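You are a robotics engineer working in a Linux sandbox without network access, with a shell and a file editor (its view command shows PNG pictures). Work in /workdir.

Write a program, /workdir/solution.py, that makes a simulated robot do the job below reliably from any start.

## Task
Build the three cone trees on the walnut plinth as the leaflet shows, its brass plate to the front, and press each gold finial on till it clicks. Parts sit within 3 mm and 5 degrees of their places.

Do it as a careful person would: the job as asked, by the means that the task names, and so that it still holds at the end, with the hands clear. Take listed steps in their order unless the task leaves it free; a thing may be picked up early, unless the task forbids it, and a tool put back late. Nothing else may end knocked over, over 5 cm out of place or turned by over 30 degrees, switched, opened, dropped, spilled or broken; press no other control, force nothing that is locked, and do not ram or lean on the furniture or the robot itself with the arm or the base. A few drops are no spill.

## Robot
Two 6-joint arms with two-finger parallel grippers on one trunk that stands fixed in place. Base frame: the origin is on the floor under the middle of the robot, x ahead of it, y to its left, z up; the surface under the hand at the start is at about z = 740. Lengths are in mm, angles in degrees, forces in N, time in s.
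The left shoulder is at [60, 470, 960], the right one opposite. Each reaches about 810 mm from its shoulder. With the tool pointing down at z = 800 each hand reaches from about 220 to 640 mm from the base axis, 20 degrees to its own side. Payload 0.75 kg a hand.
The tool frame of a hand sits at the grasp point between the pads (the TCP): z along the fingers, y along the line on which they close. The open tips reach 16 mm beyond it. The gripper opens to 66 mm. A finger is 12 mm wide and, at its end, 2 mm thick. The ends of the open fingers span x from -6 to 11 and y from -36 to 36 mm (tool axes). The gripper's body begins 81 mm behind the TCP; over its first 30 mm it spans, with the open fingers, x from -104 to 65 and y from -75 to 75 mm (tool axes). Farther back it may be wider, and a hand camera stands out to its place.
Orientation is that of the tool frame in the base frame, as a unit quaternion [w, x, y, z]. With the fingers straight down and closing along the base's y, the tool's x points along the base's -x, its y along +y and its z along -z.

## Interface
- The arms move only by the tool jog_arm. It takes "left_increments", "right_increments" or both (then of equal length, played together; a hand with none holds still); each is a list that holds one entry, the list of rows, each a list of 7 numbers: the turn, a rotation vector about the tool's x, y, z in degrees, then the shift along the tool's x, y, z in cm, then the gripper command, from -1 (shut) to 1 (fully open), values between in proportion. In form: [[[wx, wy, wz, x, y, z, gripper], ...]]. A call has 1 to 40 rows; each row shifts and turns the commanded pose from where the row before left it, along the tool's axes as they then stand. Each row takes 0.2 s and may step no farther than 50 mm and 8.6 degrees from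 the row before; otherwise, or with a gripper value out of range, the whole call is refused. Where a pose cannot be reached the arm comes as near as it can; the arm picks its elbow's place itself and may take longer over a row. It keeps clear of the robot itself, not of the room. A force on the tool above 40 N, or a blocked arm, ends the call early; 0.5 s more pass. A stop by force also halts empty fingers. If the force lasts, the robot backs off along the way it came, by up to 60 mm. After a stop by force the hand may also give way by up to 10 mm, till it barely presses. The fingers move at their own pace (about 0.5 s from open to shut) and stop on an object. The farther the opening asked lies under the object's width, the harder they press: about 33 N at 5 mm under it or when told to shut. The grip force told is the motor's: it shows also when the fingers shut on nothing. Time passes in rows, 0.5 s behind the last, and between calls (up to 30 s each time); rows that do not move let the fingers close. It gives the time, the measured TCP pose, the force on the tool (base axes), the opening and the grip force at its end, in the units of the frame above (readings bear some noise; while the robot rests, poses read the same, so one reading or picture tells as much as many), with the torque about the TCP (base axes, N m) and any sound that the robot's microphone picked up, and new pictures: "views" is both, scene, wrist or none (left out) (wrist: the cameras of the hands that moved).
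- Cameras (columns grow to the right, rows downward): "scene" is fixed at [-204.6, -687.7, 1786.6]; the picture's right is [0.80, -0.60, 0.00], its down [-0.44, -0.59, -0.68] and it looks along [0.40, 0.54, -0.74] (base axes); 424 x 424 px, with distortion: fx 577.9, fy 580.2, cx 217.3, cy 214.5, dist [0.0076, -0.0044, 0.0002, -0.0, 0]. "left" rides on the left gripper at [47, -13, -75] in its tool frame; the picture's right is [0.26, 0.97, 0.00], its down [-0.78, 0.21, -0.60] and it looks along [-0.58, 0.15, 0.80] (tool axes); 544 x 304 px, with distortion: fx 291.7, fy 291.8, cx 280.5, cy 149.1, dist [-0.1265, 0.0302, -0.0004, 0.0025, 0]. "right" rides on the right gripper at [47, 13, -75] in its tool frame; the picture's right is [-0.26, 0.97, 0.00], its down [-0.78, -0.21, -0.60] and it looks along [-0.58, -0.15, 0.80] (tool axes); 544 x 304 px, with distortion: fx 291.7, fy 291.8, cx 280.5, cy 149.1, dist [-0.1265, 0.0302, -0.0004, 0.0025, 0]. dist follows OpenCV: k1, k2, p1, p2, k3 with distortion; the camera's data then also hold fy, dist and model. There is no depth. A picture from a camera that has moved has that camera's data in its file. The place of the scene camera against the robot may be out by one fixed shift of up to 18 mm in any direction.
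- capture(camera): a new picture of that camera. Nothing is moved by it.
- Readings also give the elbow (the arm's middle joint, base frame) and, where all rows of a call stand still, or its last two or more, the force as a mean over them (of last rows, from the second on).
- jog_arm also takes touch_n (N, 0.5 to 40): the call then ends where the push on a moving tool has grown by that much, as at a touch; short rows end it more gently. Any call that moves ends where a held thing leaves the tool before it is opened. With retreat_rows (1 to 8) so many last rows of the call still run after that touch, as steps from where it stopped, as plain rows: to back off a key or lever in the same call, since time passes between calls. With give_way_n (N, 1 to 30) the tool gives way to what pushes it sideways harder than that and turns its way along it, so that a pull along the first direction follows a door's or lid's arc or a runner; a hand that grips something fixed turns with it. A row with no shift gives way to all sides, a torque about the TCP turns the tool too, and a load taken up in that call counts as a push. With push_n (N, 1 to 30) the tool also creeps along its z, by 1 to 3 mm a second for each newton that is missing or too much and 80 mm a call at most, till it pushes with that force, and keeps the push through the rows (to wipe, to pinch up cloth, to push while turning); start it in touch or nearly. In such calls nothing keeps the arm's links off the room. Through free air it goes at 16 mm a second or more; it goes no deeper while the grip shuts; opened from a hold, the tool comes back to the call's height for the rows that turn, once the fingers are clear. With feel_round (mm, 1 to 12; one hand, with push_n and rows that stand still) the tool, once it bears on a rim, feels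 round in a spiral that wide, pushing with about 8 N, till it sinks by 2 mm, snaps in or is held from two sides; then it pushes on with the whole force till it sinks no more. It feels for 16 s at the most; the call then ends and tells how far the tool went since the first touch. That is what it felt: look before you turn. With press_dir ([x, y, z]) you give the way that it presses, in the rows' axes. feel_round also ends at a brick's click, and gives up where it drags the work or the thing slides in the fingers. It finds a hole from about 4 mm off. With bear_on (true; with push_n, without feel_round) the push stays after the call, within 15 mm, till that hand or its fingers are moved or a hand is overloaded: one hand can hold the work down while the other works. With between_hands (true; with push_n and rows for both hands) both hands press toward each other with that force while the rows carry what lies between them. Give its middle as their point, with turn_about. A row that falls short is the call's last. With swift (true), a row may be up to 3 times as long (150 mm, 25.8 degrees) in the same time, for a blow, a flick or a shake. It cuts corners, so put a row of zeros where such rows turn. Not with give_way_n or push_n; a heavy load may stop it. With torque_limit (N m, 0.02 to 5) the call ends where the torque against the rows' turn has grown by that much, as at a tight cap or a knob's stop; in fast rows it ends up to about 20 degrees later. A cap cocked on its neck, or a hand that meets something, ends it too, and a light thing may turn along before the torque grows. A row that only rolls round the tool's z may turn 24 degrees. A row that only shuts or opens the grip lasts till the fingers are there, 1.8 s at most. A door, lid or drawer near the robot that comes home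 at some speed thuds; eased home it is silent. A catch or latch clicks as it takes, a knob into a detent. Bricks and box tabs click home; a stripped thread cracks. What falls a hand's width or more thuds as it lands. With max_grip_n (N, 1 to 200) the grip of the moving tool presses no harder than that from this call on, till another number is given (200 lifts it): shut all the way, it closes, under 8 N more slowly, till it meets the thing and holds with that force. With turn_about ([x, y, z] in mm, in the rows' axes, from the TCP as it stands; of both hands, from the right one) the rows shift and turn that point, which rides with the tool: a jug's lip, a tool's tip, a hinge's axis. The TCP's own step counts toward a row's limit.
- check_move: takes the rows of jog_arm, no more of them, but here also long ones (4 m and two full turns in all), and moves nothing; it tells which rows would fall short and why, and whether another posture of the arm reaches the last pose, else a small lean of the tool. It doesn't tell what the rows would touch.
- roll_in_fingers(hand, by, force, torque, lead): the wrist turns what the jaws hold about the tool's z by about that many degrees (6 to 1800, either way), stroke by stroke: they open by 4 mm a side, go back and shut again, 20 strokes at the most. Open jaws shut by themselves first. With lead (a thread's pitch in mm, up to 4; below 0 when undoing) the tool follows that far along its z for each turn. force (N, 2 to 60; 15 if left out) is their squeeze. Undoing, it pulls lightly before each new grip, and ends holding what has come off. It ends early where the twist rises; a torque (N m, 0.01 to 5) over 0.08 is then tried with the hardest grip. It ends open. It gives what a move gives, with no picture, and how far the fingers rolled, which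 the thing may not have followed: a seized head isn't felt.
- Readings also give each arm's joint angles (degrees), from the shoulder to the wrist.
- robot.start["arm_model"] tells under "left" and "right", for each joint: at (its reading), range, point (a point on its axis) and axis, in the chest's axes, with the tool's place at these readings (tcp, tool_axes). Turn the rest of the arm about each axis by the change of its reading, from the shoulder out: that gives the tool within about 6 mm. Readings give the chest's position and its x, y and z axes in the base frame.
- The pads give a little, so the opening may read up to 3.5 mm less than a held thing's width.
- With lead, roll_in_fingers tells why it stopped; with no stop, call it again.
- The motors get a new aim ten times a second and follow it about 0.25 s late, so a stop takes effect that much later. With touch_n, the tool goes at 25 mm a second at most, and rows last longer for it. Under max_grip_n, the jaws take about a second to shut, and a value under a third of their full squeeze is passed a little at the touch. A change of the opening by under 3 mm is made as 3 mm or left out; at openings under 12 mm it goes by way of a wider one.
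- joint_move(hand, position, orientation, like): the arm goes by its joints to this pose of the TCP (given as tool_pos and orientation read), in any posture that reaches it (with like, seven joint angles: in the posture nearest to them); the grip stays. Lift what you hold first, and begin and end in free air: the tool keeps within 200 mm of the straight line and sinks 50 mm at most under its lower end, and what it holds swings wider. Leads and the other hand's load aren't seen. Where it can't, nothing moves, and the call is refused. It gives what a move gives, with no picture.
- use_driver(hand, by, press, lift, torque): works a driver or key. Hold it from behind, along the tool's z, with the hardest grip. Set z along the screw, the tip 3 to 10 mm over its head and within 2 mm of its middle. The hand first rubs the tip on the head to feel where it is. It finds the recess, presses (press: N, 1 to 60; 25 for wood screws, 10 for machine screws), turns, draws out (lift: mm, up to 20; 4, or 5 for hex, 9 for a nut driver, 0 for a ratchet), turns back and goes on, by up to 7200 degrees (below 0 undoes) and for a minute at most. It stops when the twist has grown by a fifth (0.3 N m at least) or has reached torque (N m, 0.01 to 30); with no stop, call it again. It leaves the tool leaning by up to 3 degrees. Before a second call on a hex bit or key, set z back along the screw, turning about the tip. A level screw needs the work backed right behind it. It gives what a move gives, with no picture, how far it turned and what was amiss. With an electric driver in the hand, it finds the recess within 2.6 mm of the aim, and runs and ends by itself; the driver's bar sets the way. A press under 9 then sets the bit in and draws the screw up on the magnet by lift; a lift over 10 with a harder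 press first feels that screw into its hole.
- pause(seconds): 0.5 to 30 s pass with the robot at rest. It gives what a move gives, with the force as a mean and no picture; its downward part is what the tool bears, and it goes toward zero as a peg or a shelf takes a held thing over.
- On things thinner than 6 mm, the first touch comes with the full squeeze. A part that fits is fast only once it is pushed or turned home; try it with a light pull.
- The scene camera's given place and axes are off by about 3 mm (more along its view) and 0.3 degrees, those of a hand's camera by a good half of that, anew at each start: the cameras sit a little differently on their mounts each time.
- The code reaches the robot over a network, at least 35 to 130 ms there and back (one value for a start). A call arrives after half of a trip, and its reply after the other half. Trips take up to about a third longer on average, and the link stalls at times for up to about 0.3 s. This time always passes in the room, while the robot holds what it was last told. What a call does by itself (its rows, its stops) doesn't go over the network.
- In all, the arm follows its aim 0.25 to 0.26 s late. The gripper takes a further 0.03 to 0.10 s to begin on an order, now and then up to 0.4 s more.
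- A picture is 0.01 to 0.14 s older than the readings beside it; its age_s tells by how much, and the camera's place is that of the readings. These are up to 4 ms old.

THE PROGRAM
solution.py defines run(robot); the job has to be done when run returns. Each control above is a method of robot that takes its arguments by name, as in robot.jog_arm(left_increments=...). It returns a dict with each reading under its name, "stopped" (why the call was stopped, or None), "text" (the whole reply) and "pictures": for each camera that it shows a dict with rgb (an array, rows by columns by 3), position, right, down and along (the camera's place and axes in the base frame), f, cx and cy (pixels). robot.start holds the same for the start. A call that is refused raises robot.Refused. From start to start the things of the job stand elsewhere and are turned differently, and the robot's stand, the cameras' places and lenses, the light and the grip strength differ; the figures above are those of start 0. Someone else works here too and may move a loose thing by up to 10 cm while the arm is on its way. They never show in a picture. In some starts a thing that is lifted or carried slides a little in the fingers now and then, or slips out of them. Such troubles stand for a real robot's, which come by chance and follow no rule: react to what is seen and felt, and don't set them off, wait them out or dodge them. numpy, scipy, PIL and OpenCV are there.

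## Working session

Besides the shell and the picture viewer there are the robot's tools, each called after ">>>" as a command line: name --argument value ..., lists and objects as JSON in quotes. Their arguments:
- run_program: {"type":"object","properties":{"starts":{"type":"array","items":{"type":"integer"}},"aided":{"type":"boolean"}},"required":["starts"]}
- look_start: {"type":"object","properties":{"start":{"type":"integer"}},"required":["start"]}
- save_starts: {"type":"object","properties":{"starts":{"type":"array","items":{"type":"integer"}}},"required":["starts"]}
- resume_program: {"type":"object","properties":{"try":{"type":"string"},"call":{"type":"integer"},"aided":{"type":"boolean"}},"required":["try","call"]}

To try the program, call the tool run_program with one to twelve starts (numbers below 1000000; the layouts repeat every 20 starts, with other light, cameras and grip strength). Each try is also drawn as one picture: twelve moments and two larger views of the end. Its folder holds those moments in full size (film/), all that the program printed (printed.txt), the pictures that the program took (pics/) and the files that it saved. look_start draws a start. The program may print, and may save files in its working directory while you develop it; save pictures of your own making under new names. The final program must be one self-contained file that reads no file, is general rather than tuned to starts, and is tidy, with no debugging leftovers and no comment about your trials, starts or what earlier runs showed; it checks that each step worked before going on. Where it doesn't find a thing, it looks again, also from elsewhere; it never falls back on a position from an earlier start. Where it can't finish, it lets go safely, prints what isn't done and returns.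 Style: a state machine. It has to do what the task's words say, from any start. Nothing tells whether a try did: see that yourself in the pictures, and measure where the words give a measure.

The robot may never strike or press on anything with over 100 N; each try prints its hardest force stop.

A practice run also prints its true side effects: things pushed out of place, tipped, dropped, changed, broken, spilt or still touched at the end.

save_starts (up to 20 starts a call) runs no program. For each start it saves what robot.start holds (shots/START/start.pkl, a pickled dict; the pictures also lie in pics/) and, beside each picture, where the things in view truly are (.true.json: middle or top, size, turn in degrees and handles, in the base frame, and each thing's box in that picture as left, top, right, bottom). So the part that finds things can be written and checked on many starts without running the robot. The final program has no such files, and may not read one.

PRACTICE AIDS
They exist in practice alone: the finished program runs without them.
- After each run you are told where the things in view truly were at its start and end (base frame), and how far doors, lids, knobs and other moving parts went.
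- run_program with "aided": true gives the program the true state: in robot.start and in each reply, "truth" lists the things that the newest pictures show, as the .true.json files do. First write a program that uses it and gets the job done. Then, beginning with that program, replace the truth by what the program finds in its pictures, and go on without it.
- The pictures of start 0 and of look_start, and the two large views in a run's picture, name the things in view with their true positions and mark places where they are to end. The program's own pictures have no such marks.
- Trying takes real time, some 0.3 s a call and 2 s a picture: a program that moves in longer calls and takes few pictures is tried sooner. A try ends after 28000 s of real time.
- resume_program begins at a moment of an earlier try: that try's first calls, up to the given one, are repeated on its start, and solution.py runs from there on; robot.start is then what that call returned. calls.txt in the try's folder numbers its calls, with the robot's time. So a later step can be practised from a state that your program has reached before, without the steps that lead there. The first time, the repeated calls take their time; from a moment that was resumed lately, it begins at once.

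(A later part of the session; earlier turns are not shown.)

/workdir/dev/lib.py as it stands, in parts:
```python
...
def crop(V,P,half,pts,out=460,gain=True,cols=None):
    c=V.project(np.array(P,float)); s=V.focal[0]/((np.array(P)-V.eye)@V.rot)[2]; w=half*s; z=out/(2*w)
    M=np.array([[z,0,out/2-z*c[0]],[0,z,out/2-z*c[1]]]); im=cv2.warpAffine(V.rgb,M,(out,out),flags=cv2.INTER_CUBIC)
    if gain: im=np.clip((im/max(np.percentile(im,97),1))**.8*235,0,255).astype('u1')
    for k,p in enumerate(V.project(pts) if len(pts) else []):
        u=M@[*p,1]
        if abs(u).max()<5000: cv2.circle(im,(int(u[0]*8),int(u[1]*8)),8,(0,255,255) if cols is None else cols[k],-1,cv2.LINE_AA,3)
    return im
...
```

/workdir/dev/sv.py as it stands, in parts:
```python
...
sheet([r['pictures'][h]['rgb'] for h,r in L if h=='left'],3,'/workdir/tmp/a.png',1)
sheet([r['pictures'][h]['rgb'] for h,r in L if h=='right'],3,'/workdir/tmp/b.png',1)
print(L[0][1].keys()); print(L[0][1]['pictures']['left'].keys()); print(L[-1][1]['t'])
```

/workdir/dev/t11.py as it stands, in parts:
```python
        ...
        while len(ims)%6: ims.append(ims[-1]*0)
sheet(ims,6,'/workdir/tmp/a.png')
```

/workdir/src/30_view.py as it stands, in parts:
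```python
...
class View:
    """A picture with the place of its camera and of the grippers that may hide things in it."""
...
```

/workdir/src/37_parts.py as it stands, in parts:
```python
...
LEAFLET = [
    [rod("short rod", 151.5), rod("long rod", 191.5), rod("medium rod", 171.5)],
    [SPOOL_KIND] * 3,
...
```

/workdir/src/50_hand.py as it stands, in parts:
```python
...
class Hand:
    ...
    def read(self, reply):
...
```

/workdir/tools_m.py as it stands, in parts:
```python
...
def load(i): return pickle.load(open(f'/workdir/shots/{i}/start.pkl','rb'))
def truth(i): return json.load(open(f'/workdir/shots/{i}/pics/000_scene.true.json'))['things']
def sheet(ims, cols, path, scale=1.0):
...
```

```bash
cd /workdir; cat dev/lib.py; cat dev/t13.py; cat tools_m.py; ls dev runs
```

```text
import pickle,glob,sys,time
sys.path.insert(0,'/workdir'); sys.path.insert(0,'/workdir/dev')
for f in sorted(glob.glob('/workdir/src/*.py')): exec(compile(open(f).read(),f,'exec'))
from tools_m import sheet
np.set_printoptions(precision=2,suppress=True,linewidth=170)
STARTS=(21,23,27,28,29,33,35,38)
def survey(st): return pickle.load(open(f'/workdir/runs/017_start{st}/out.pkl','rb'))
def truths(L):
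    T=[]
    for h,r in L:
        for t in r['truth']:
            if not any(t['name']==u['name'] and np.linalg.norm(np.subtract(t['centre'],u['centre']))<5 for u in T): T.append(t)
    return T
def crop(V,P,half,pts,out=460,gain=True,cols=None):
    c=V.project(np.array(P,float)); s=V.focal[0]/((np.array(P)-V.eye)@V.rot)[2]; w=half*s; z=out/(2*w)
    M=np.array([[z,0,out/2-z*c[0]],[0,z,out/2-z*c[1]]]); im=cv2.warpAffine(V.rgb,M,(out,out),flags=cv2.INTER_CUBIC)
    if gain: im=np.clip((im/max(np.percentile(im,97),1))**.8*235,0,255).astype('u1')
    for k,p in enumerate(V.project(pts) if len(pts) else []):
        u=M@[*p,1]
        if abs(u).max()<5000: cv2.circle(im,(int(u[0]*8),int(u[1]*8)),8,(0,255,255) if cols is None else cols[k],-1,cv2.LINE_AA,3)
    return im
def nominal_mounts():
    from tools_m import load
    out={}
    for h in ('left','right'):
        Rs=[];ps=[]
        for i in range(20):
            s=load(i); w,x,y,z=s[h+'_orientation']; R=Rotation.from_quat([x,y,z,w]).as_matrix(); V=View(s['pictures'][h]); Rs.append(R.T@V.rot); ps.append(R.T@(V.eye-s[h+'_tool_pos']))
        out[h]=(Rotation.from_matrix(Rs).mean().as_matrix(),np.mean(ps,0))
    return out
import os
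if not os.path.exists('/workdir/tmp/mounts.pkl'): pickle.dump(nominal_mounts(),open('/workdir/tmp/mounts.pkl','wb'))
MOUNTS=pickle.load(open('/workdir/tmp/mounts.pkl','rb'))
def survey_views(st,cal=None):
    L=survey(st); K={h:Kinematics(1 if h=='right' else -1) for h in MOUNTS}
    for h in K:
        K[h].mount=MOUNTS[h]
        if cal is not None: K[h].cal=cal[h]
    return [HandView(r['pictures'][h],K[h],66) for h,r in L],K,truths(L)
exec(open('/workdir/dev/lib.py').read())
SC=pickle.load(open('/workdir/tmp/scenes.pkl','rb')); KINDS={k.name:k for s in LEAFLET for k in s}
def mkscene(st):
    S=Scene.__new__(Scene); S.holes,B,P=SC[st]; B=[Block(*b) for b in B]; S.board=B[0]; S.fixtures=B[1:]; S.trees=[[],[],[]]; S.loose=[Part(KINDS[n],Pose(f,a)) for n,f,a in P]; return S
K=[Kinematics(-1),Kinematics(1)]
park=[k.joints(attitude(0,0),np.array([280,-480*k.side,1070.])) for k in K]
if __name__=='__main__':
 for st in STARTS:
  S=mkscene(st); print(st,S.holes[1]); t0=time.time()
  for step in LEAFLET:
    o=[]; parts=sorted([p for p in S.loose if p.kind.role==step[0].role],key=lambda p:p.pose.foot[1])
    for i,k in enumerate(step):
        p=[p for p in parts if p.kind.name==k.name][0]; parts.remove(p); seat=S.holes[i]+k.seat*UP; entry=S.holes[i] if k.role=='rod' else S.trees[i][0].pose.at(S.trees[i][0].kind.shape.height)
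        best=(np.inf,); pk=sk=np.inf
        for h in (0,1):
            th=S.things()+ROBOT_BODY+arm_blocks(K[1-h],park[1-h])
            for lean in LEANS:
                a,ra=best_pick(K[h],th,p,lean); b,rb=best_seating(K[h],[t for t in th if t is not p],planned_load(k,lean),seat+2*UP,entry); pk=min(pk,a); sk=min(sk,b)
                c=a+b+abs(lean-35)/10
                if c<best[0]: best=(c,'LR'[h],lean,a,b,np.degrees(np.arctan2(-rb[1,0],-rb[0,0])))
        o.append('%s%d %.1f+%.1f az%d'%best[1:] if len(best)>1 else 'NONE(%.1f,%.1f)'%(pk,sk))
        S.loose.remove(p); S.trees[i].append(Part(k,Pose(seat)))
    print('   %-7s'%step[0].role,' | '.join(o))
  print('   %.1fs'%(time.time()-t0))
import pickle, json, numpy as np, cv2
def load(i): return pickle.load(open(f'/workdir/shots/{i}/start.pkl','rb'))
def truth(i): return json.load(open(f'/workdir/shots/{i}/pics/000_scene.true.json'))['things']
def sheet(ims, cols, path, scale=1.0):
    ims=[cv2.resize(i,None,fx=scale,fy=scale,interpolation=cv2.INTER_CUBIC) for i in ims]
    h=max(i.shape[0] for i in ims); w=max(i.shape[1] for i in ims)
    rows=(len(ims)+cols-1)//cols
    o=np.zeros((rows*h,cols*w,3),np.uint8)
    for k,i in enumerate(ims):
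        o[k//cols*h:k//cols*h+i.shape[0],k%cols*w:k%cols*w+i.shape[1]]=i
    cv2.imwrite(path,o[:,:,::-1])
dev:
an1.py
an2.py
an3.py
an4.py
an5.py
base.py
e1.py
e10.py
e11.py
e12.py
e13.py
e2.py
e3.py
e4.py
e5.py
e6.py
e7.py
e9.py
geo.py
lib.py
mk.sh
survey_opt.py
sv.py
t1.py
t10.py
t11.py
t12.py
t13.py
t2.py
t3.py
t4.py
t5.py
t6.py
t7.py
t8.py
t9.py
x4.py

runs:
002_start1
003_start0
004_start0
004_start13
004_start6
005_start0
006_start0
007_start0
008_start0
009_start0
010_start0
011_start0
011_start3
011_start8
012_start0
013_start0
014_start0
015_start0
016_start0
017_start21
017_start23
017_start27
017_start28
017_start29
017_start33
017_start35
017_start38
```

```bash
cd /workdir && cat dev/e13.py | head -80; cat dev/mk.sh; ls runs/016_start0 runs/016_start0/film; cat dev/e12.py | head -120
```

```text
SURVEY = [(10, -10, 240, -470, 1040), (0, -20, 330, -310, 1070), (-70, -10, 480, -160, 1020), (20, -10, 220, -130, 1040),
          (60, 0, 280, -140, 1070), (60, -10, 310, -210, 1070), (90, -10, 300, -160, 1040), (120, -40, 350, -140, 1040),
          (120, 0, 460, -160, 1040), (90, 0, 470, -500, 1070), (110, -20, 300, -500, 1020)]
def run(robot):
    H={h:Hand(robot,h) for h in ('left','right')}; out=[]
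    for h in H.values(): go(h,0,0,[280,-480*h.kin.side,1070])
    for h in H.values():
        s=h.kin.side
        for az,lean,x,y,z in SURVEY:
            go(h,az*s,lean,[x,y*s,z]); h.send([],rest=1); out.append((h.name,dict(robot.capture(camera=h.name))))
        go(h,0,0,[280,-480*s,1070])
    pickle.dump(out,open('out.pkl','wb'))
#!/bin/bash
# exploration build: library + stored calibration + experiment
cd /workdir; cat src/10_geometry.py src/20_arm.py src/50_hand.py > solution.py
python3 -c "
import pickle; print('CAL=',{h:[round(float(x),3) for x in c] for h,(c,m) in pickle.load(open('tmp/cal0.pkl','rb')).items()})" >> solution.py
cat dev/x4.py $1 >> solution.py
runs/016_start0:
calls.txt
film
film.png
log.txt
pics
printed.txt
solution.py

runs/016_start0/film:
00_0s.png
01_12s.png
02_25s.png
03_36s.png
04_46s.png
05_58s.png
06_79s.png
07_94s.png
08_106s.png
09_121s.png
10_136s.png
11_146s.png
def run(robot):
    H=hands(robot); r=H['right']; l=H['left']; rng=np.random.default_rng(1)
    go(l,-50,30,[370,150,980])
    g=Hold(r,-15,35,[355,-380,746],11,9,45,up=60); tr(robot,'finial','right'); assert r.opening>15
    top=np.array([490,-10,897.5]); g.over(15,35,top+[0,0,60]); robot.capture(camera='right')
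    for k in range(6):
        if g.peck(top,5): break
    else: return
    robot.capture(camera='right'); robot.capture(camera='left')
    for d in range(7,36,2):
        g.to(top-[0,0,d],step=3,pressing=True); log('  push',d,g.at()-top,r.force,extra(r))
        if 'click' in r.reply['text'] or r.force[2]>32: break
    robot.capture(camera='right'); tr(robot,'finial','left')
    g.to(g.at()); r.set_opening(45); r.slide(g.R,r.pose()[1]+[-30,0,40]); tr(robot,'finial','right'); tr(robot,'short rod','left'); r.slide(g.R,r.pose()[1]+[0,0,60])
    g=Hold(r,-10,35,[347,-242,746],80,8,50,grip=12,up=60); tr(robot,'striped','right'); robot.pause(seconds=10); tr(robot,'striped','right'); st(r,'held')
    top=np.array([490,-80,917.5]); g.over(20,35,top+[0,0,25]); tr(robot,'striped','left')
    for z in np.arange(top[2]-10,770,-12):
        g.to([*top[:2],z],step=5); log('  down',z,g.at()-[*top[:2],z],r.force,extra(r))
        if g.at()[2]>z+5: break
    tr(robot,'striped','left'); robot.capture(camera='right')
    g.to(g.at()); r.set_opening(50); r.slide(g.R,r.pose()[1]+[-50,-15,20]); tr(robot,'striped','right'); r.slide(g.R,r.pose()[1]+[0,0,120])
    g=Hold(l,0,10,[484,386,746],11,9,66,grip=12,up=60); tr(robot,'collar','left'); robot.pause(seconds=10); tr(robot,'collar','left'); st(l,'held')
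```

View /workdir/start0/pics/000_scene.png

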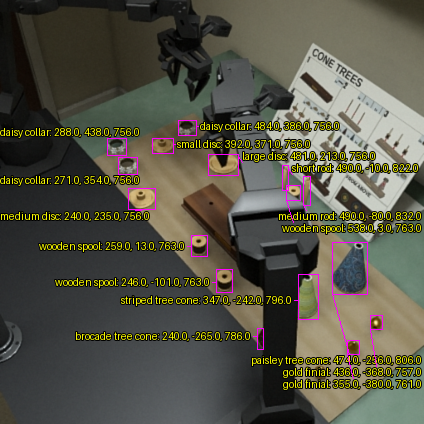

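```bash
cd /workdir && cat > dev/t14.py <<'E'
exec(open('/workdir/dev/lib.py').read())
from tools_m import load,truth
ims=[];ims2=[]
for i in range(20):
    s=load(i); T=truth(i); rods=[t for t in T if 'rod' in t['name']]
    V=View(s['pictures']['scene'])
    allT=json.load(open(f'/workdir/shots/{i}/pics/000_scene.true.json')) if 0 else None
    rr=[]
    import json
    for c in ('scene','left','right'):
        rr+=[t for t in json.load(open(f'/workdir/shots/{i}/pics/000_{c}.true.json'))['things'] if 'rod' in t['name']]
    off={'short rod':0,'medium rod':70,'long rod':-70}
    if rr: c=np.array(rr[0]['centre'])+[0,off[rr[0]['name']],0]
    else: c=np.array([540,0,800])
    P=np.array([c[0]-135-45,c[1],760])
    im=crop(V,P,150,[],out=300); cv2.putText(im,str(i),(5,20),0,.7,(255,0,0),2); ims.append(im)
    im=crop(V,[c[0]+180,c[1],900],230,[],out=380); ims2.append(im)
sheet(ims,5,'tmp/a.png'); sheet(ims2,5,'tmp/b.png')
E
python3 dev/t14.py
```

```text
(no output)
```

View /workdir/tmp/a.png

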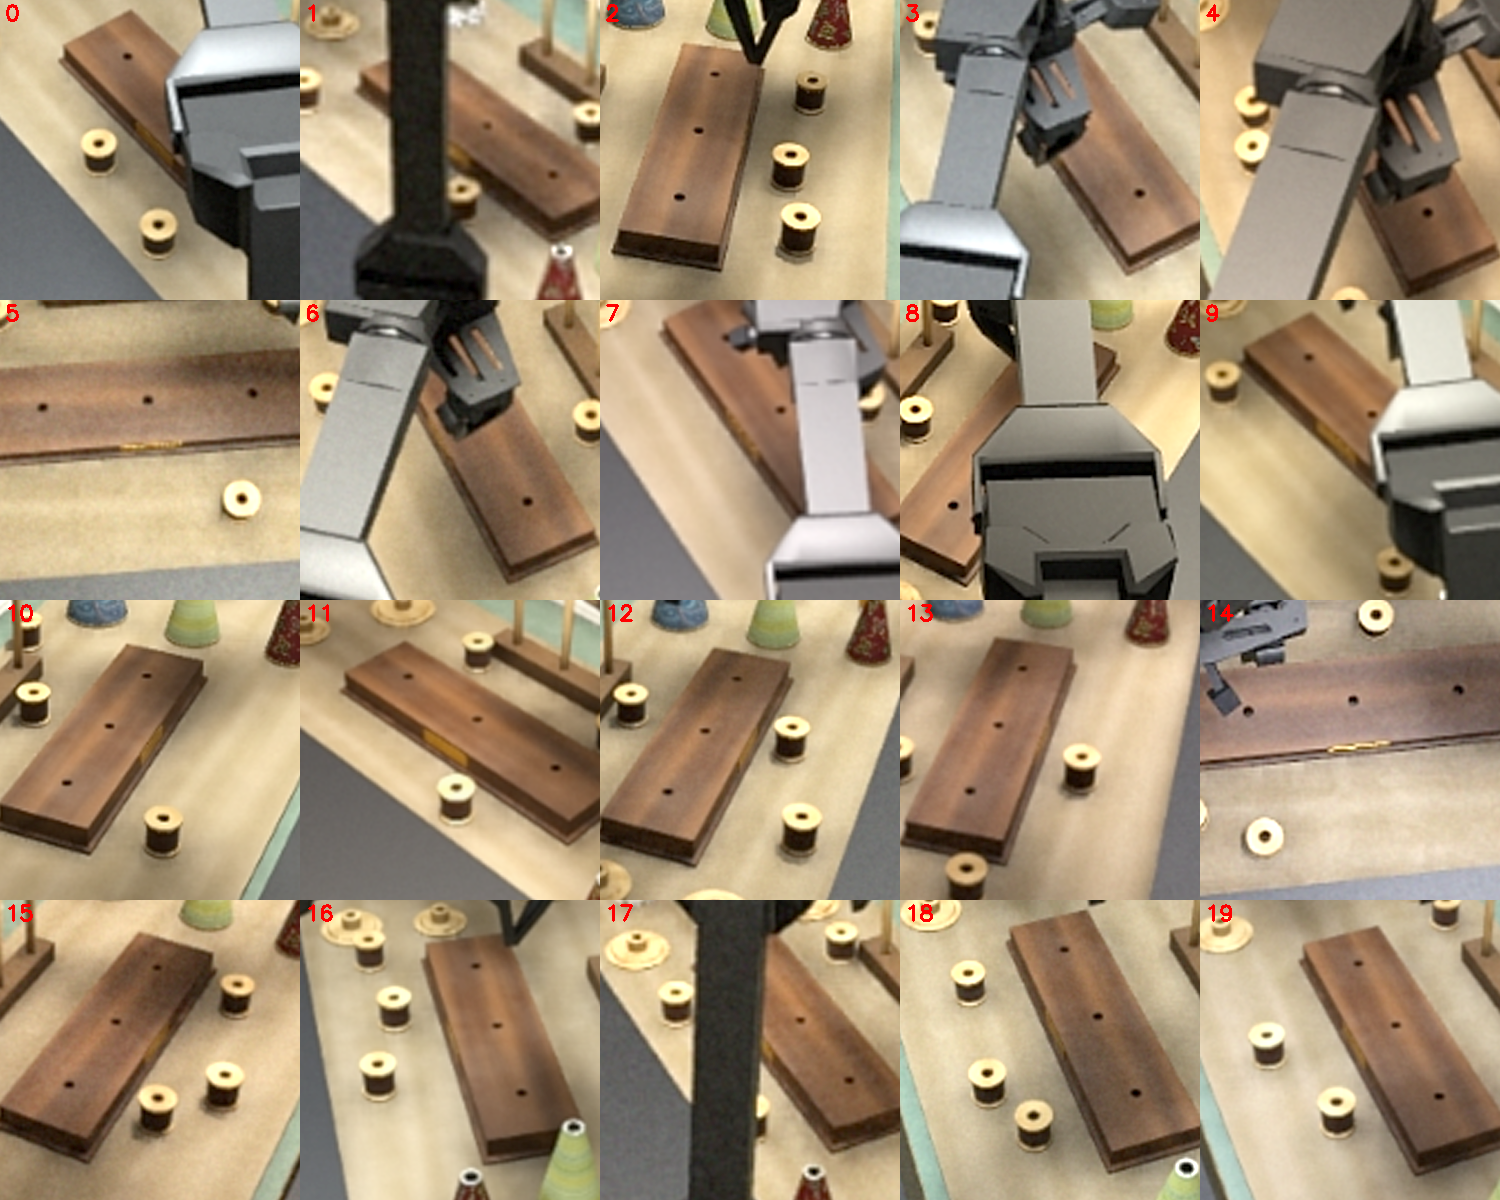

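View /workdir/tmp/b.png

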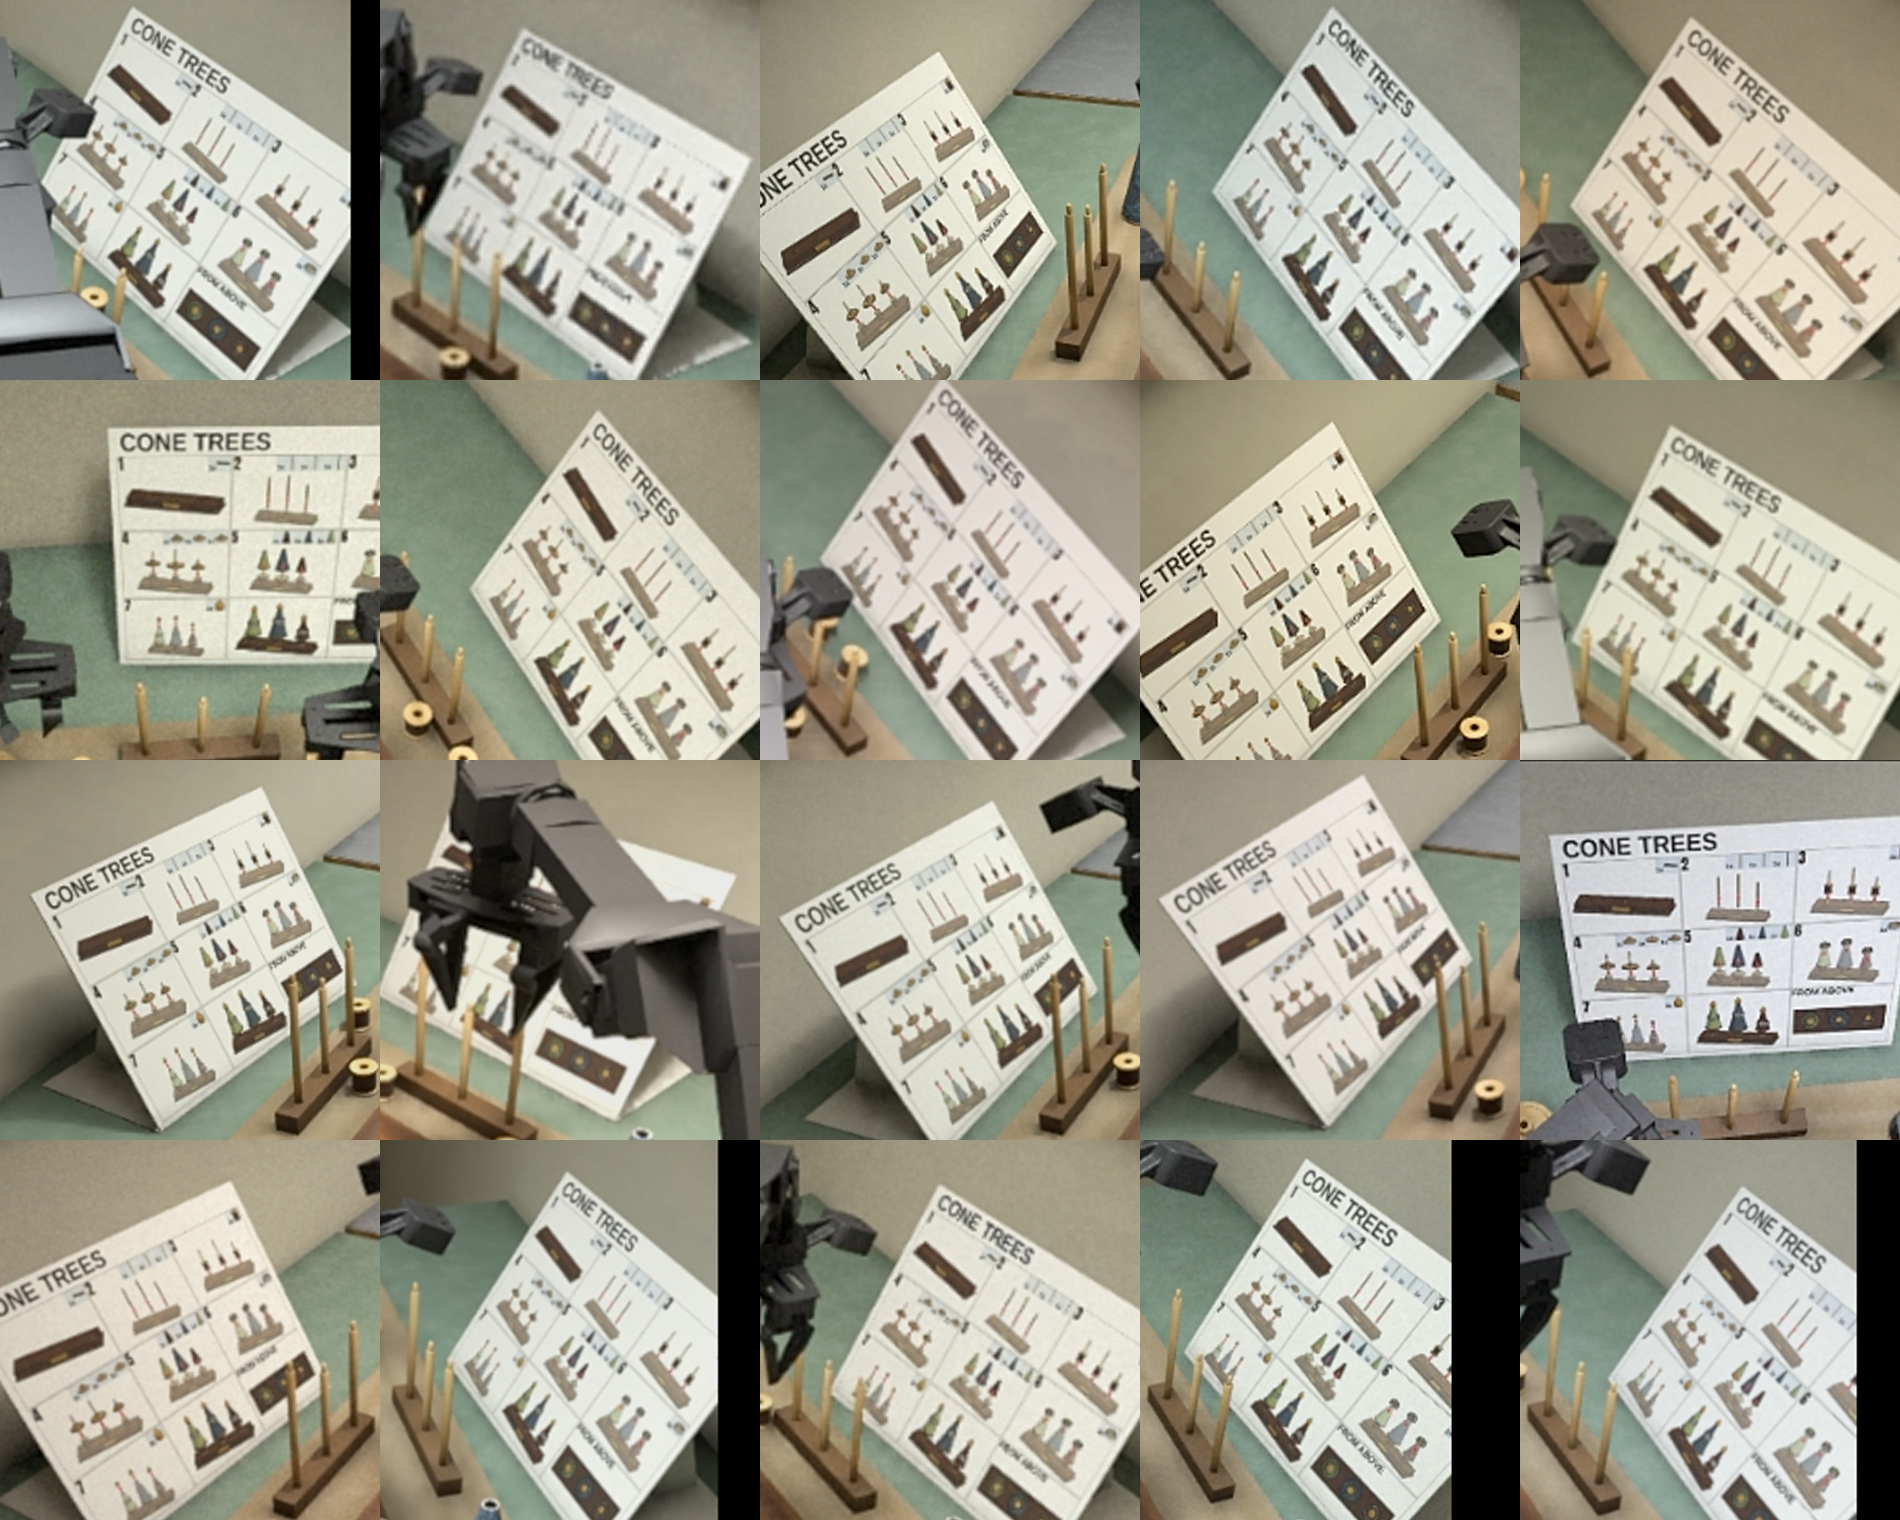

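```bash
cd /workdir; cat dev/x4.py; cat runs/016_start0/log.txt | cut -c1-170 | head -60; python3 - <<'E'
from tools_m import load
import numpy as np
for i in range(0,20,3):
    s=load(i); print(s['chest position'], s['arm_model']['right'][0] if isinstance(s['arm_model']['right'],list) else list(s['arm_model']['right'].values())[0][0])
E
```

```text
import pickle
np.set_printoptions(precision=1, suppress=True, linewidth=160)
LOGF=open('log.txt','w')
def log(*a): print(*a,file=LOGF,flush=True)
def hands(robot):
    H={h:Hand(robot,h) for h in ('left','right')}
    for h in H: H[h].kin.cal=np.array(CAL[h])
    return H
def go(h,az,lean,pos,settle=False):
    R=attitude(az,lean); pos=np.array(pos,float); q=h.kin.joints(R,pos)
    assert not np.isnan(q).any(),(az,lean,pos)
    h.travel([q])
    if settle: h.settle(R,pos)
def extra(h): return [l for l in h.reply['text'].split('\n') if not l.startswith(('left_','right_','chest','t:')) and 'joints allow' not in l]
def st(h,tag,pos=None): log(tag,'t',h.reply['t'],h.pose()[1]-(0 if pos is None else pos),'F',h.force,'o',h.opening,h.reply[h.name+'_grasp_force'],h.reply['stopped'] or '',extra(h) or '')
def tr(robot,name,cam='scene'):
    r=robot.capture(camera=cam); log('   truth',[(t['name'],t['centre'],t['tilt']) for t in r['truth'] if name in t['name']])
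class Hold:
    def __init__(s,h,az,lean,foot,G,zt,w,back=0,grip=200,up=40):
        s.h=h; s.R=R=attitude(az,lean); foot=np.array(foot,float); P=foot+[0,0,G]-R@[3,0,zt]
        h.set_opening(w); B=-heading(az)*back
        go(h,az,lean,P*[1,1,0]+B+[0,0,1000]); h.slide(R,P+B+[0,0,25]); h.slide(R,P+[0,0,8],step=6); h.slide(R,P); h.settle(R,P,1.2,2)
        h.set_opening(0,max_grip_n=grip); h.send([],rest=4); st(h,'shut',P)
        a,b=h.pose(); s.foot=(foot-b)@a; s.foot[1]=(np.array([0,0,0])-(a.T@UP)*G)[1]
        h.slide(R,b+[0,0,up],step=5); h.slide(R,b*[1,1,0]+[0,0,1000])
    def at(s):
        a,b=s.h.pose(); return b+a@s.foot
    def to(s,p,**k):
        ok=s.h.slide(s.R,np.array(p)-s.R@s.foot,**k)
        if not ok: log('   !!slide',extra(s.h))
    def over(s,az,lean,p):
        s.R=attitude(az,lean); P=np.array(p)-s.R@s.foot; go(s.h,az,lean,P*[1,1,0]+[0,0,max(1000,P[2])]); s.to(p)
    def peck(s,T,depth=5):
        T=np.array(T,float); s.to(T+[0,0,17])
        for z in (8,3): s.to(T+[0,0,z])
        e=[s.at()-T]
        for z in (-1,-3,-depth): s.to(T+[0,0,z],step=3,pressing=z<-1); e.append(s.at()-T)
        log('  peck',*e,s.h.force); return e[-1][2]<-depth+2
shut t 15.0 [ 2.4  1.  10. ] F [-3.7 -3.3  4.5] o 21.0 33.4  
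   truth [('gold finial', [436.0, -368.0, 757.0], 90), ('gold finial', [353.0, -379.0, 986.0], 0)]
  peck [-1.  -0.6 -1.3] [-1.5  0.1 -4.2] [ 0.3 -0.9 -5. ] [ 1.7  1.2 -6.3] [-1.  -3.4  1.4]
  push 7 [-0.1  0.1 -7.8] [ 9.8 11.6 -1.8] []
  push 9 [ 0.2 -0.4 -9.1] [ 9.  11.7 -0.3] []
  push 11 [  1.1   0.2 -10.7] [5.3 5.9 8.9] []
  push 13 [  0.5   0.4 -10.6] [-7.3 -8.9  2.4] []
  push 15 [  0.9  -1.  -11.8] [4.1 6.  9.9] ['heard: snap']
  push 17 [  2.7   0.1 -11.7] [-4.8 -4.9  6.8] []
  push 19 [  3.2   1.2 -12. ] [ 4.4  7.  13. ] []
  push 21 [  3.4   1.3 -12. ] [ 0.2 -0.3 12.1] []
  push 23 [  3.7   1.5 -12.1] [ 1.4  2.3 12.5] []
  push 25 [  4.1   1.5 -12.1] [-0.9 -0.7 13.1] []
  push 27 [  4.1   2.8 -12.1] [ -6.3 -10.    8.7] []
  push 29 [  5.1   3.3 -12.4] [ 2.1  1.2 15.5] []
  push 31 [  6.5   2.1 -12.9] [ 0.1  0.8 16.3] []
  push 33 [  6.4   2.2 -13. ] [ 1.4  0.3 15.8] []
  push 35 [  5.7   2.3 -12.8] [-3.9 -6.5 15.8] []
   truth [('gold finial', [436.0, -368.0, 757.0], 90)]
   truth [('gold finial', [436.0, -368.0, 757.0], 90)]
   truth [('short rod', [493.0, -8.0, 822.0], 3)]
shut t 73.1 [-0.9  0.3 -0.7] F [3.  4.7 0.3] o 30.8 9.9  
   truth [('striped tree cone', [347.0, -241.0, 964.0], 0)]
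   truth [('striped tree cone', [347.0, -241.0, 964.0], 0)]
held t 78.7 [ 343.5 -240.4 1000.8] F [ 0.4  0.9 -5.4] o 30.8 10.1  
   truth [('striped tree cone', [492.0, -78.0, 990.0], 0)]
  down 907.5 [-0.3 -1.3 -0.5] [1.6 2.3 3.5] []
  down 895.5 [ 1.3 -1.   1.7] [1.6 0.6 4.5] []
  down 883.5 [0.9 0.2 1.2] [1.7 1.8 3.8] []
  down 871.5 [-0.7 -1.1 -2.1] [1.2 0.3 3.6] []
  down 859.5 [ 0.4 -0.3 -4.2] [0.  0.6 3.4] []
  down 847.5 [-1.   0.4 -3.9] [1.3 0.5 3.7] []
  down 835.5 [-0.2 -0.2 -4.6] [2.4 0.9 3.3] []
  down 823.5 [-1.1 -0.1 -4.2] [0.8 1.9 3.7] []
  down 811.5 [-0.9 -1.4 -4.3] [1.3 1.2 3.3] []
  down 799.5 [-1.3 -1.3 -3.6] [1.8 1.1 3.4] []
  down 787.5 [-0.2 -0.4 -3.5] [2.  1.2 3.1] []
  down 775.5 [-0.2  0.2 -4.1] [2.  1.4 3.4] []
   truth [('striped tree cone', [490.0, -79.0, 822.0], 0)]
   truth [('striped tree cone', [490.0, -79.0, 821.0], 0)]
shut t 128.7 [ 0.1  0.7 -1.4] F [ 6.  -1.3  0. ] o 49.5 9.5  
   truth [('daisy collar', [481.0, 388.0, 992.0], 0), ('daisy collar', [271.0, 354.0, 756.0], 0), ('daisy collar', [288.0, 438.0, 756.0], 0)]
   truth [('daisy collar', [481.0, 388.0, 992.0], 0), ('daisy collar', [271.0, 354.0, 756.0], 0), ('daisy collar', [288.0, 438.0, 756.0], 0)]
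held t 135.5 [ 483.3  388.2 1000.9] F [ 1.4 -0.6 -5.3] o 49.5 10.3  
[-0.1, 0.2, 959.9] 60.12
[0.1, -0.1, 960.1] 51.14
[0.1, 0.1, 960.0] 50.68
[-0.0, -0.1, 960.0] 60.94
[-0.1, -0.1, 960.2] 50.06
[-0.0, -0.1, 960.0] 53.02
[0.0, 0.2, 960.2] 38.62
```

```bash
cd /workdir && df -h . | tail -1 && ls src && ls runs/016_start0/pics | head -8 && head -c 900 runs/016_start0/pics/$(ls runs/016_start0/pics | grep -v true | grep json | head -1); echo; head -5 runs/016_start0/calls.txt | cut -c1-200; du -sh runs; cat build.sh 2>/dev/null
```

```text
/dev/vda        252G  1.9G   80G   3% /
10_geometry.py
20_arm.py
25_gripper.py
30_view.py
35_shape.py
37_parts.py
40_fit.py
42_holes.py
44_calibrate.py
46_find.py
50_hand.py
55_scene.py
60_plan.py
000_left.json
000_left.png
000_right.json
000_right.png
000_scene.json
000_scene.png
013_right.json
013_right.png
{"position": [319.6, 190.6, 1116.9], "right": [-0.2541, 0.9671, 0.0114], "down": [0.7811, 0.1984, 0.5921], "along": [0.5704, 0.1594, -0.8058], "f": 291.7, "cx": 280.5, "cy": 149.1, "fy": 291.8, "dist": [-0.1265, 0.0302, -0.0004, 0.0025, 0], "model": "radial", "age_s": 0.044}
1 2.9 s jog_arm
2 4.1 s jog_arm
3 6.8 s jog_arm
4 11.0 s jog_arm
5 12.4 s jog_arm
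386M	runs
```

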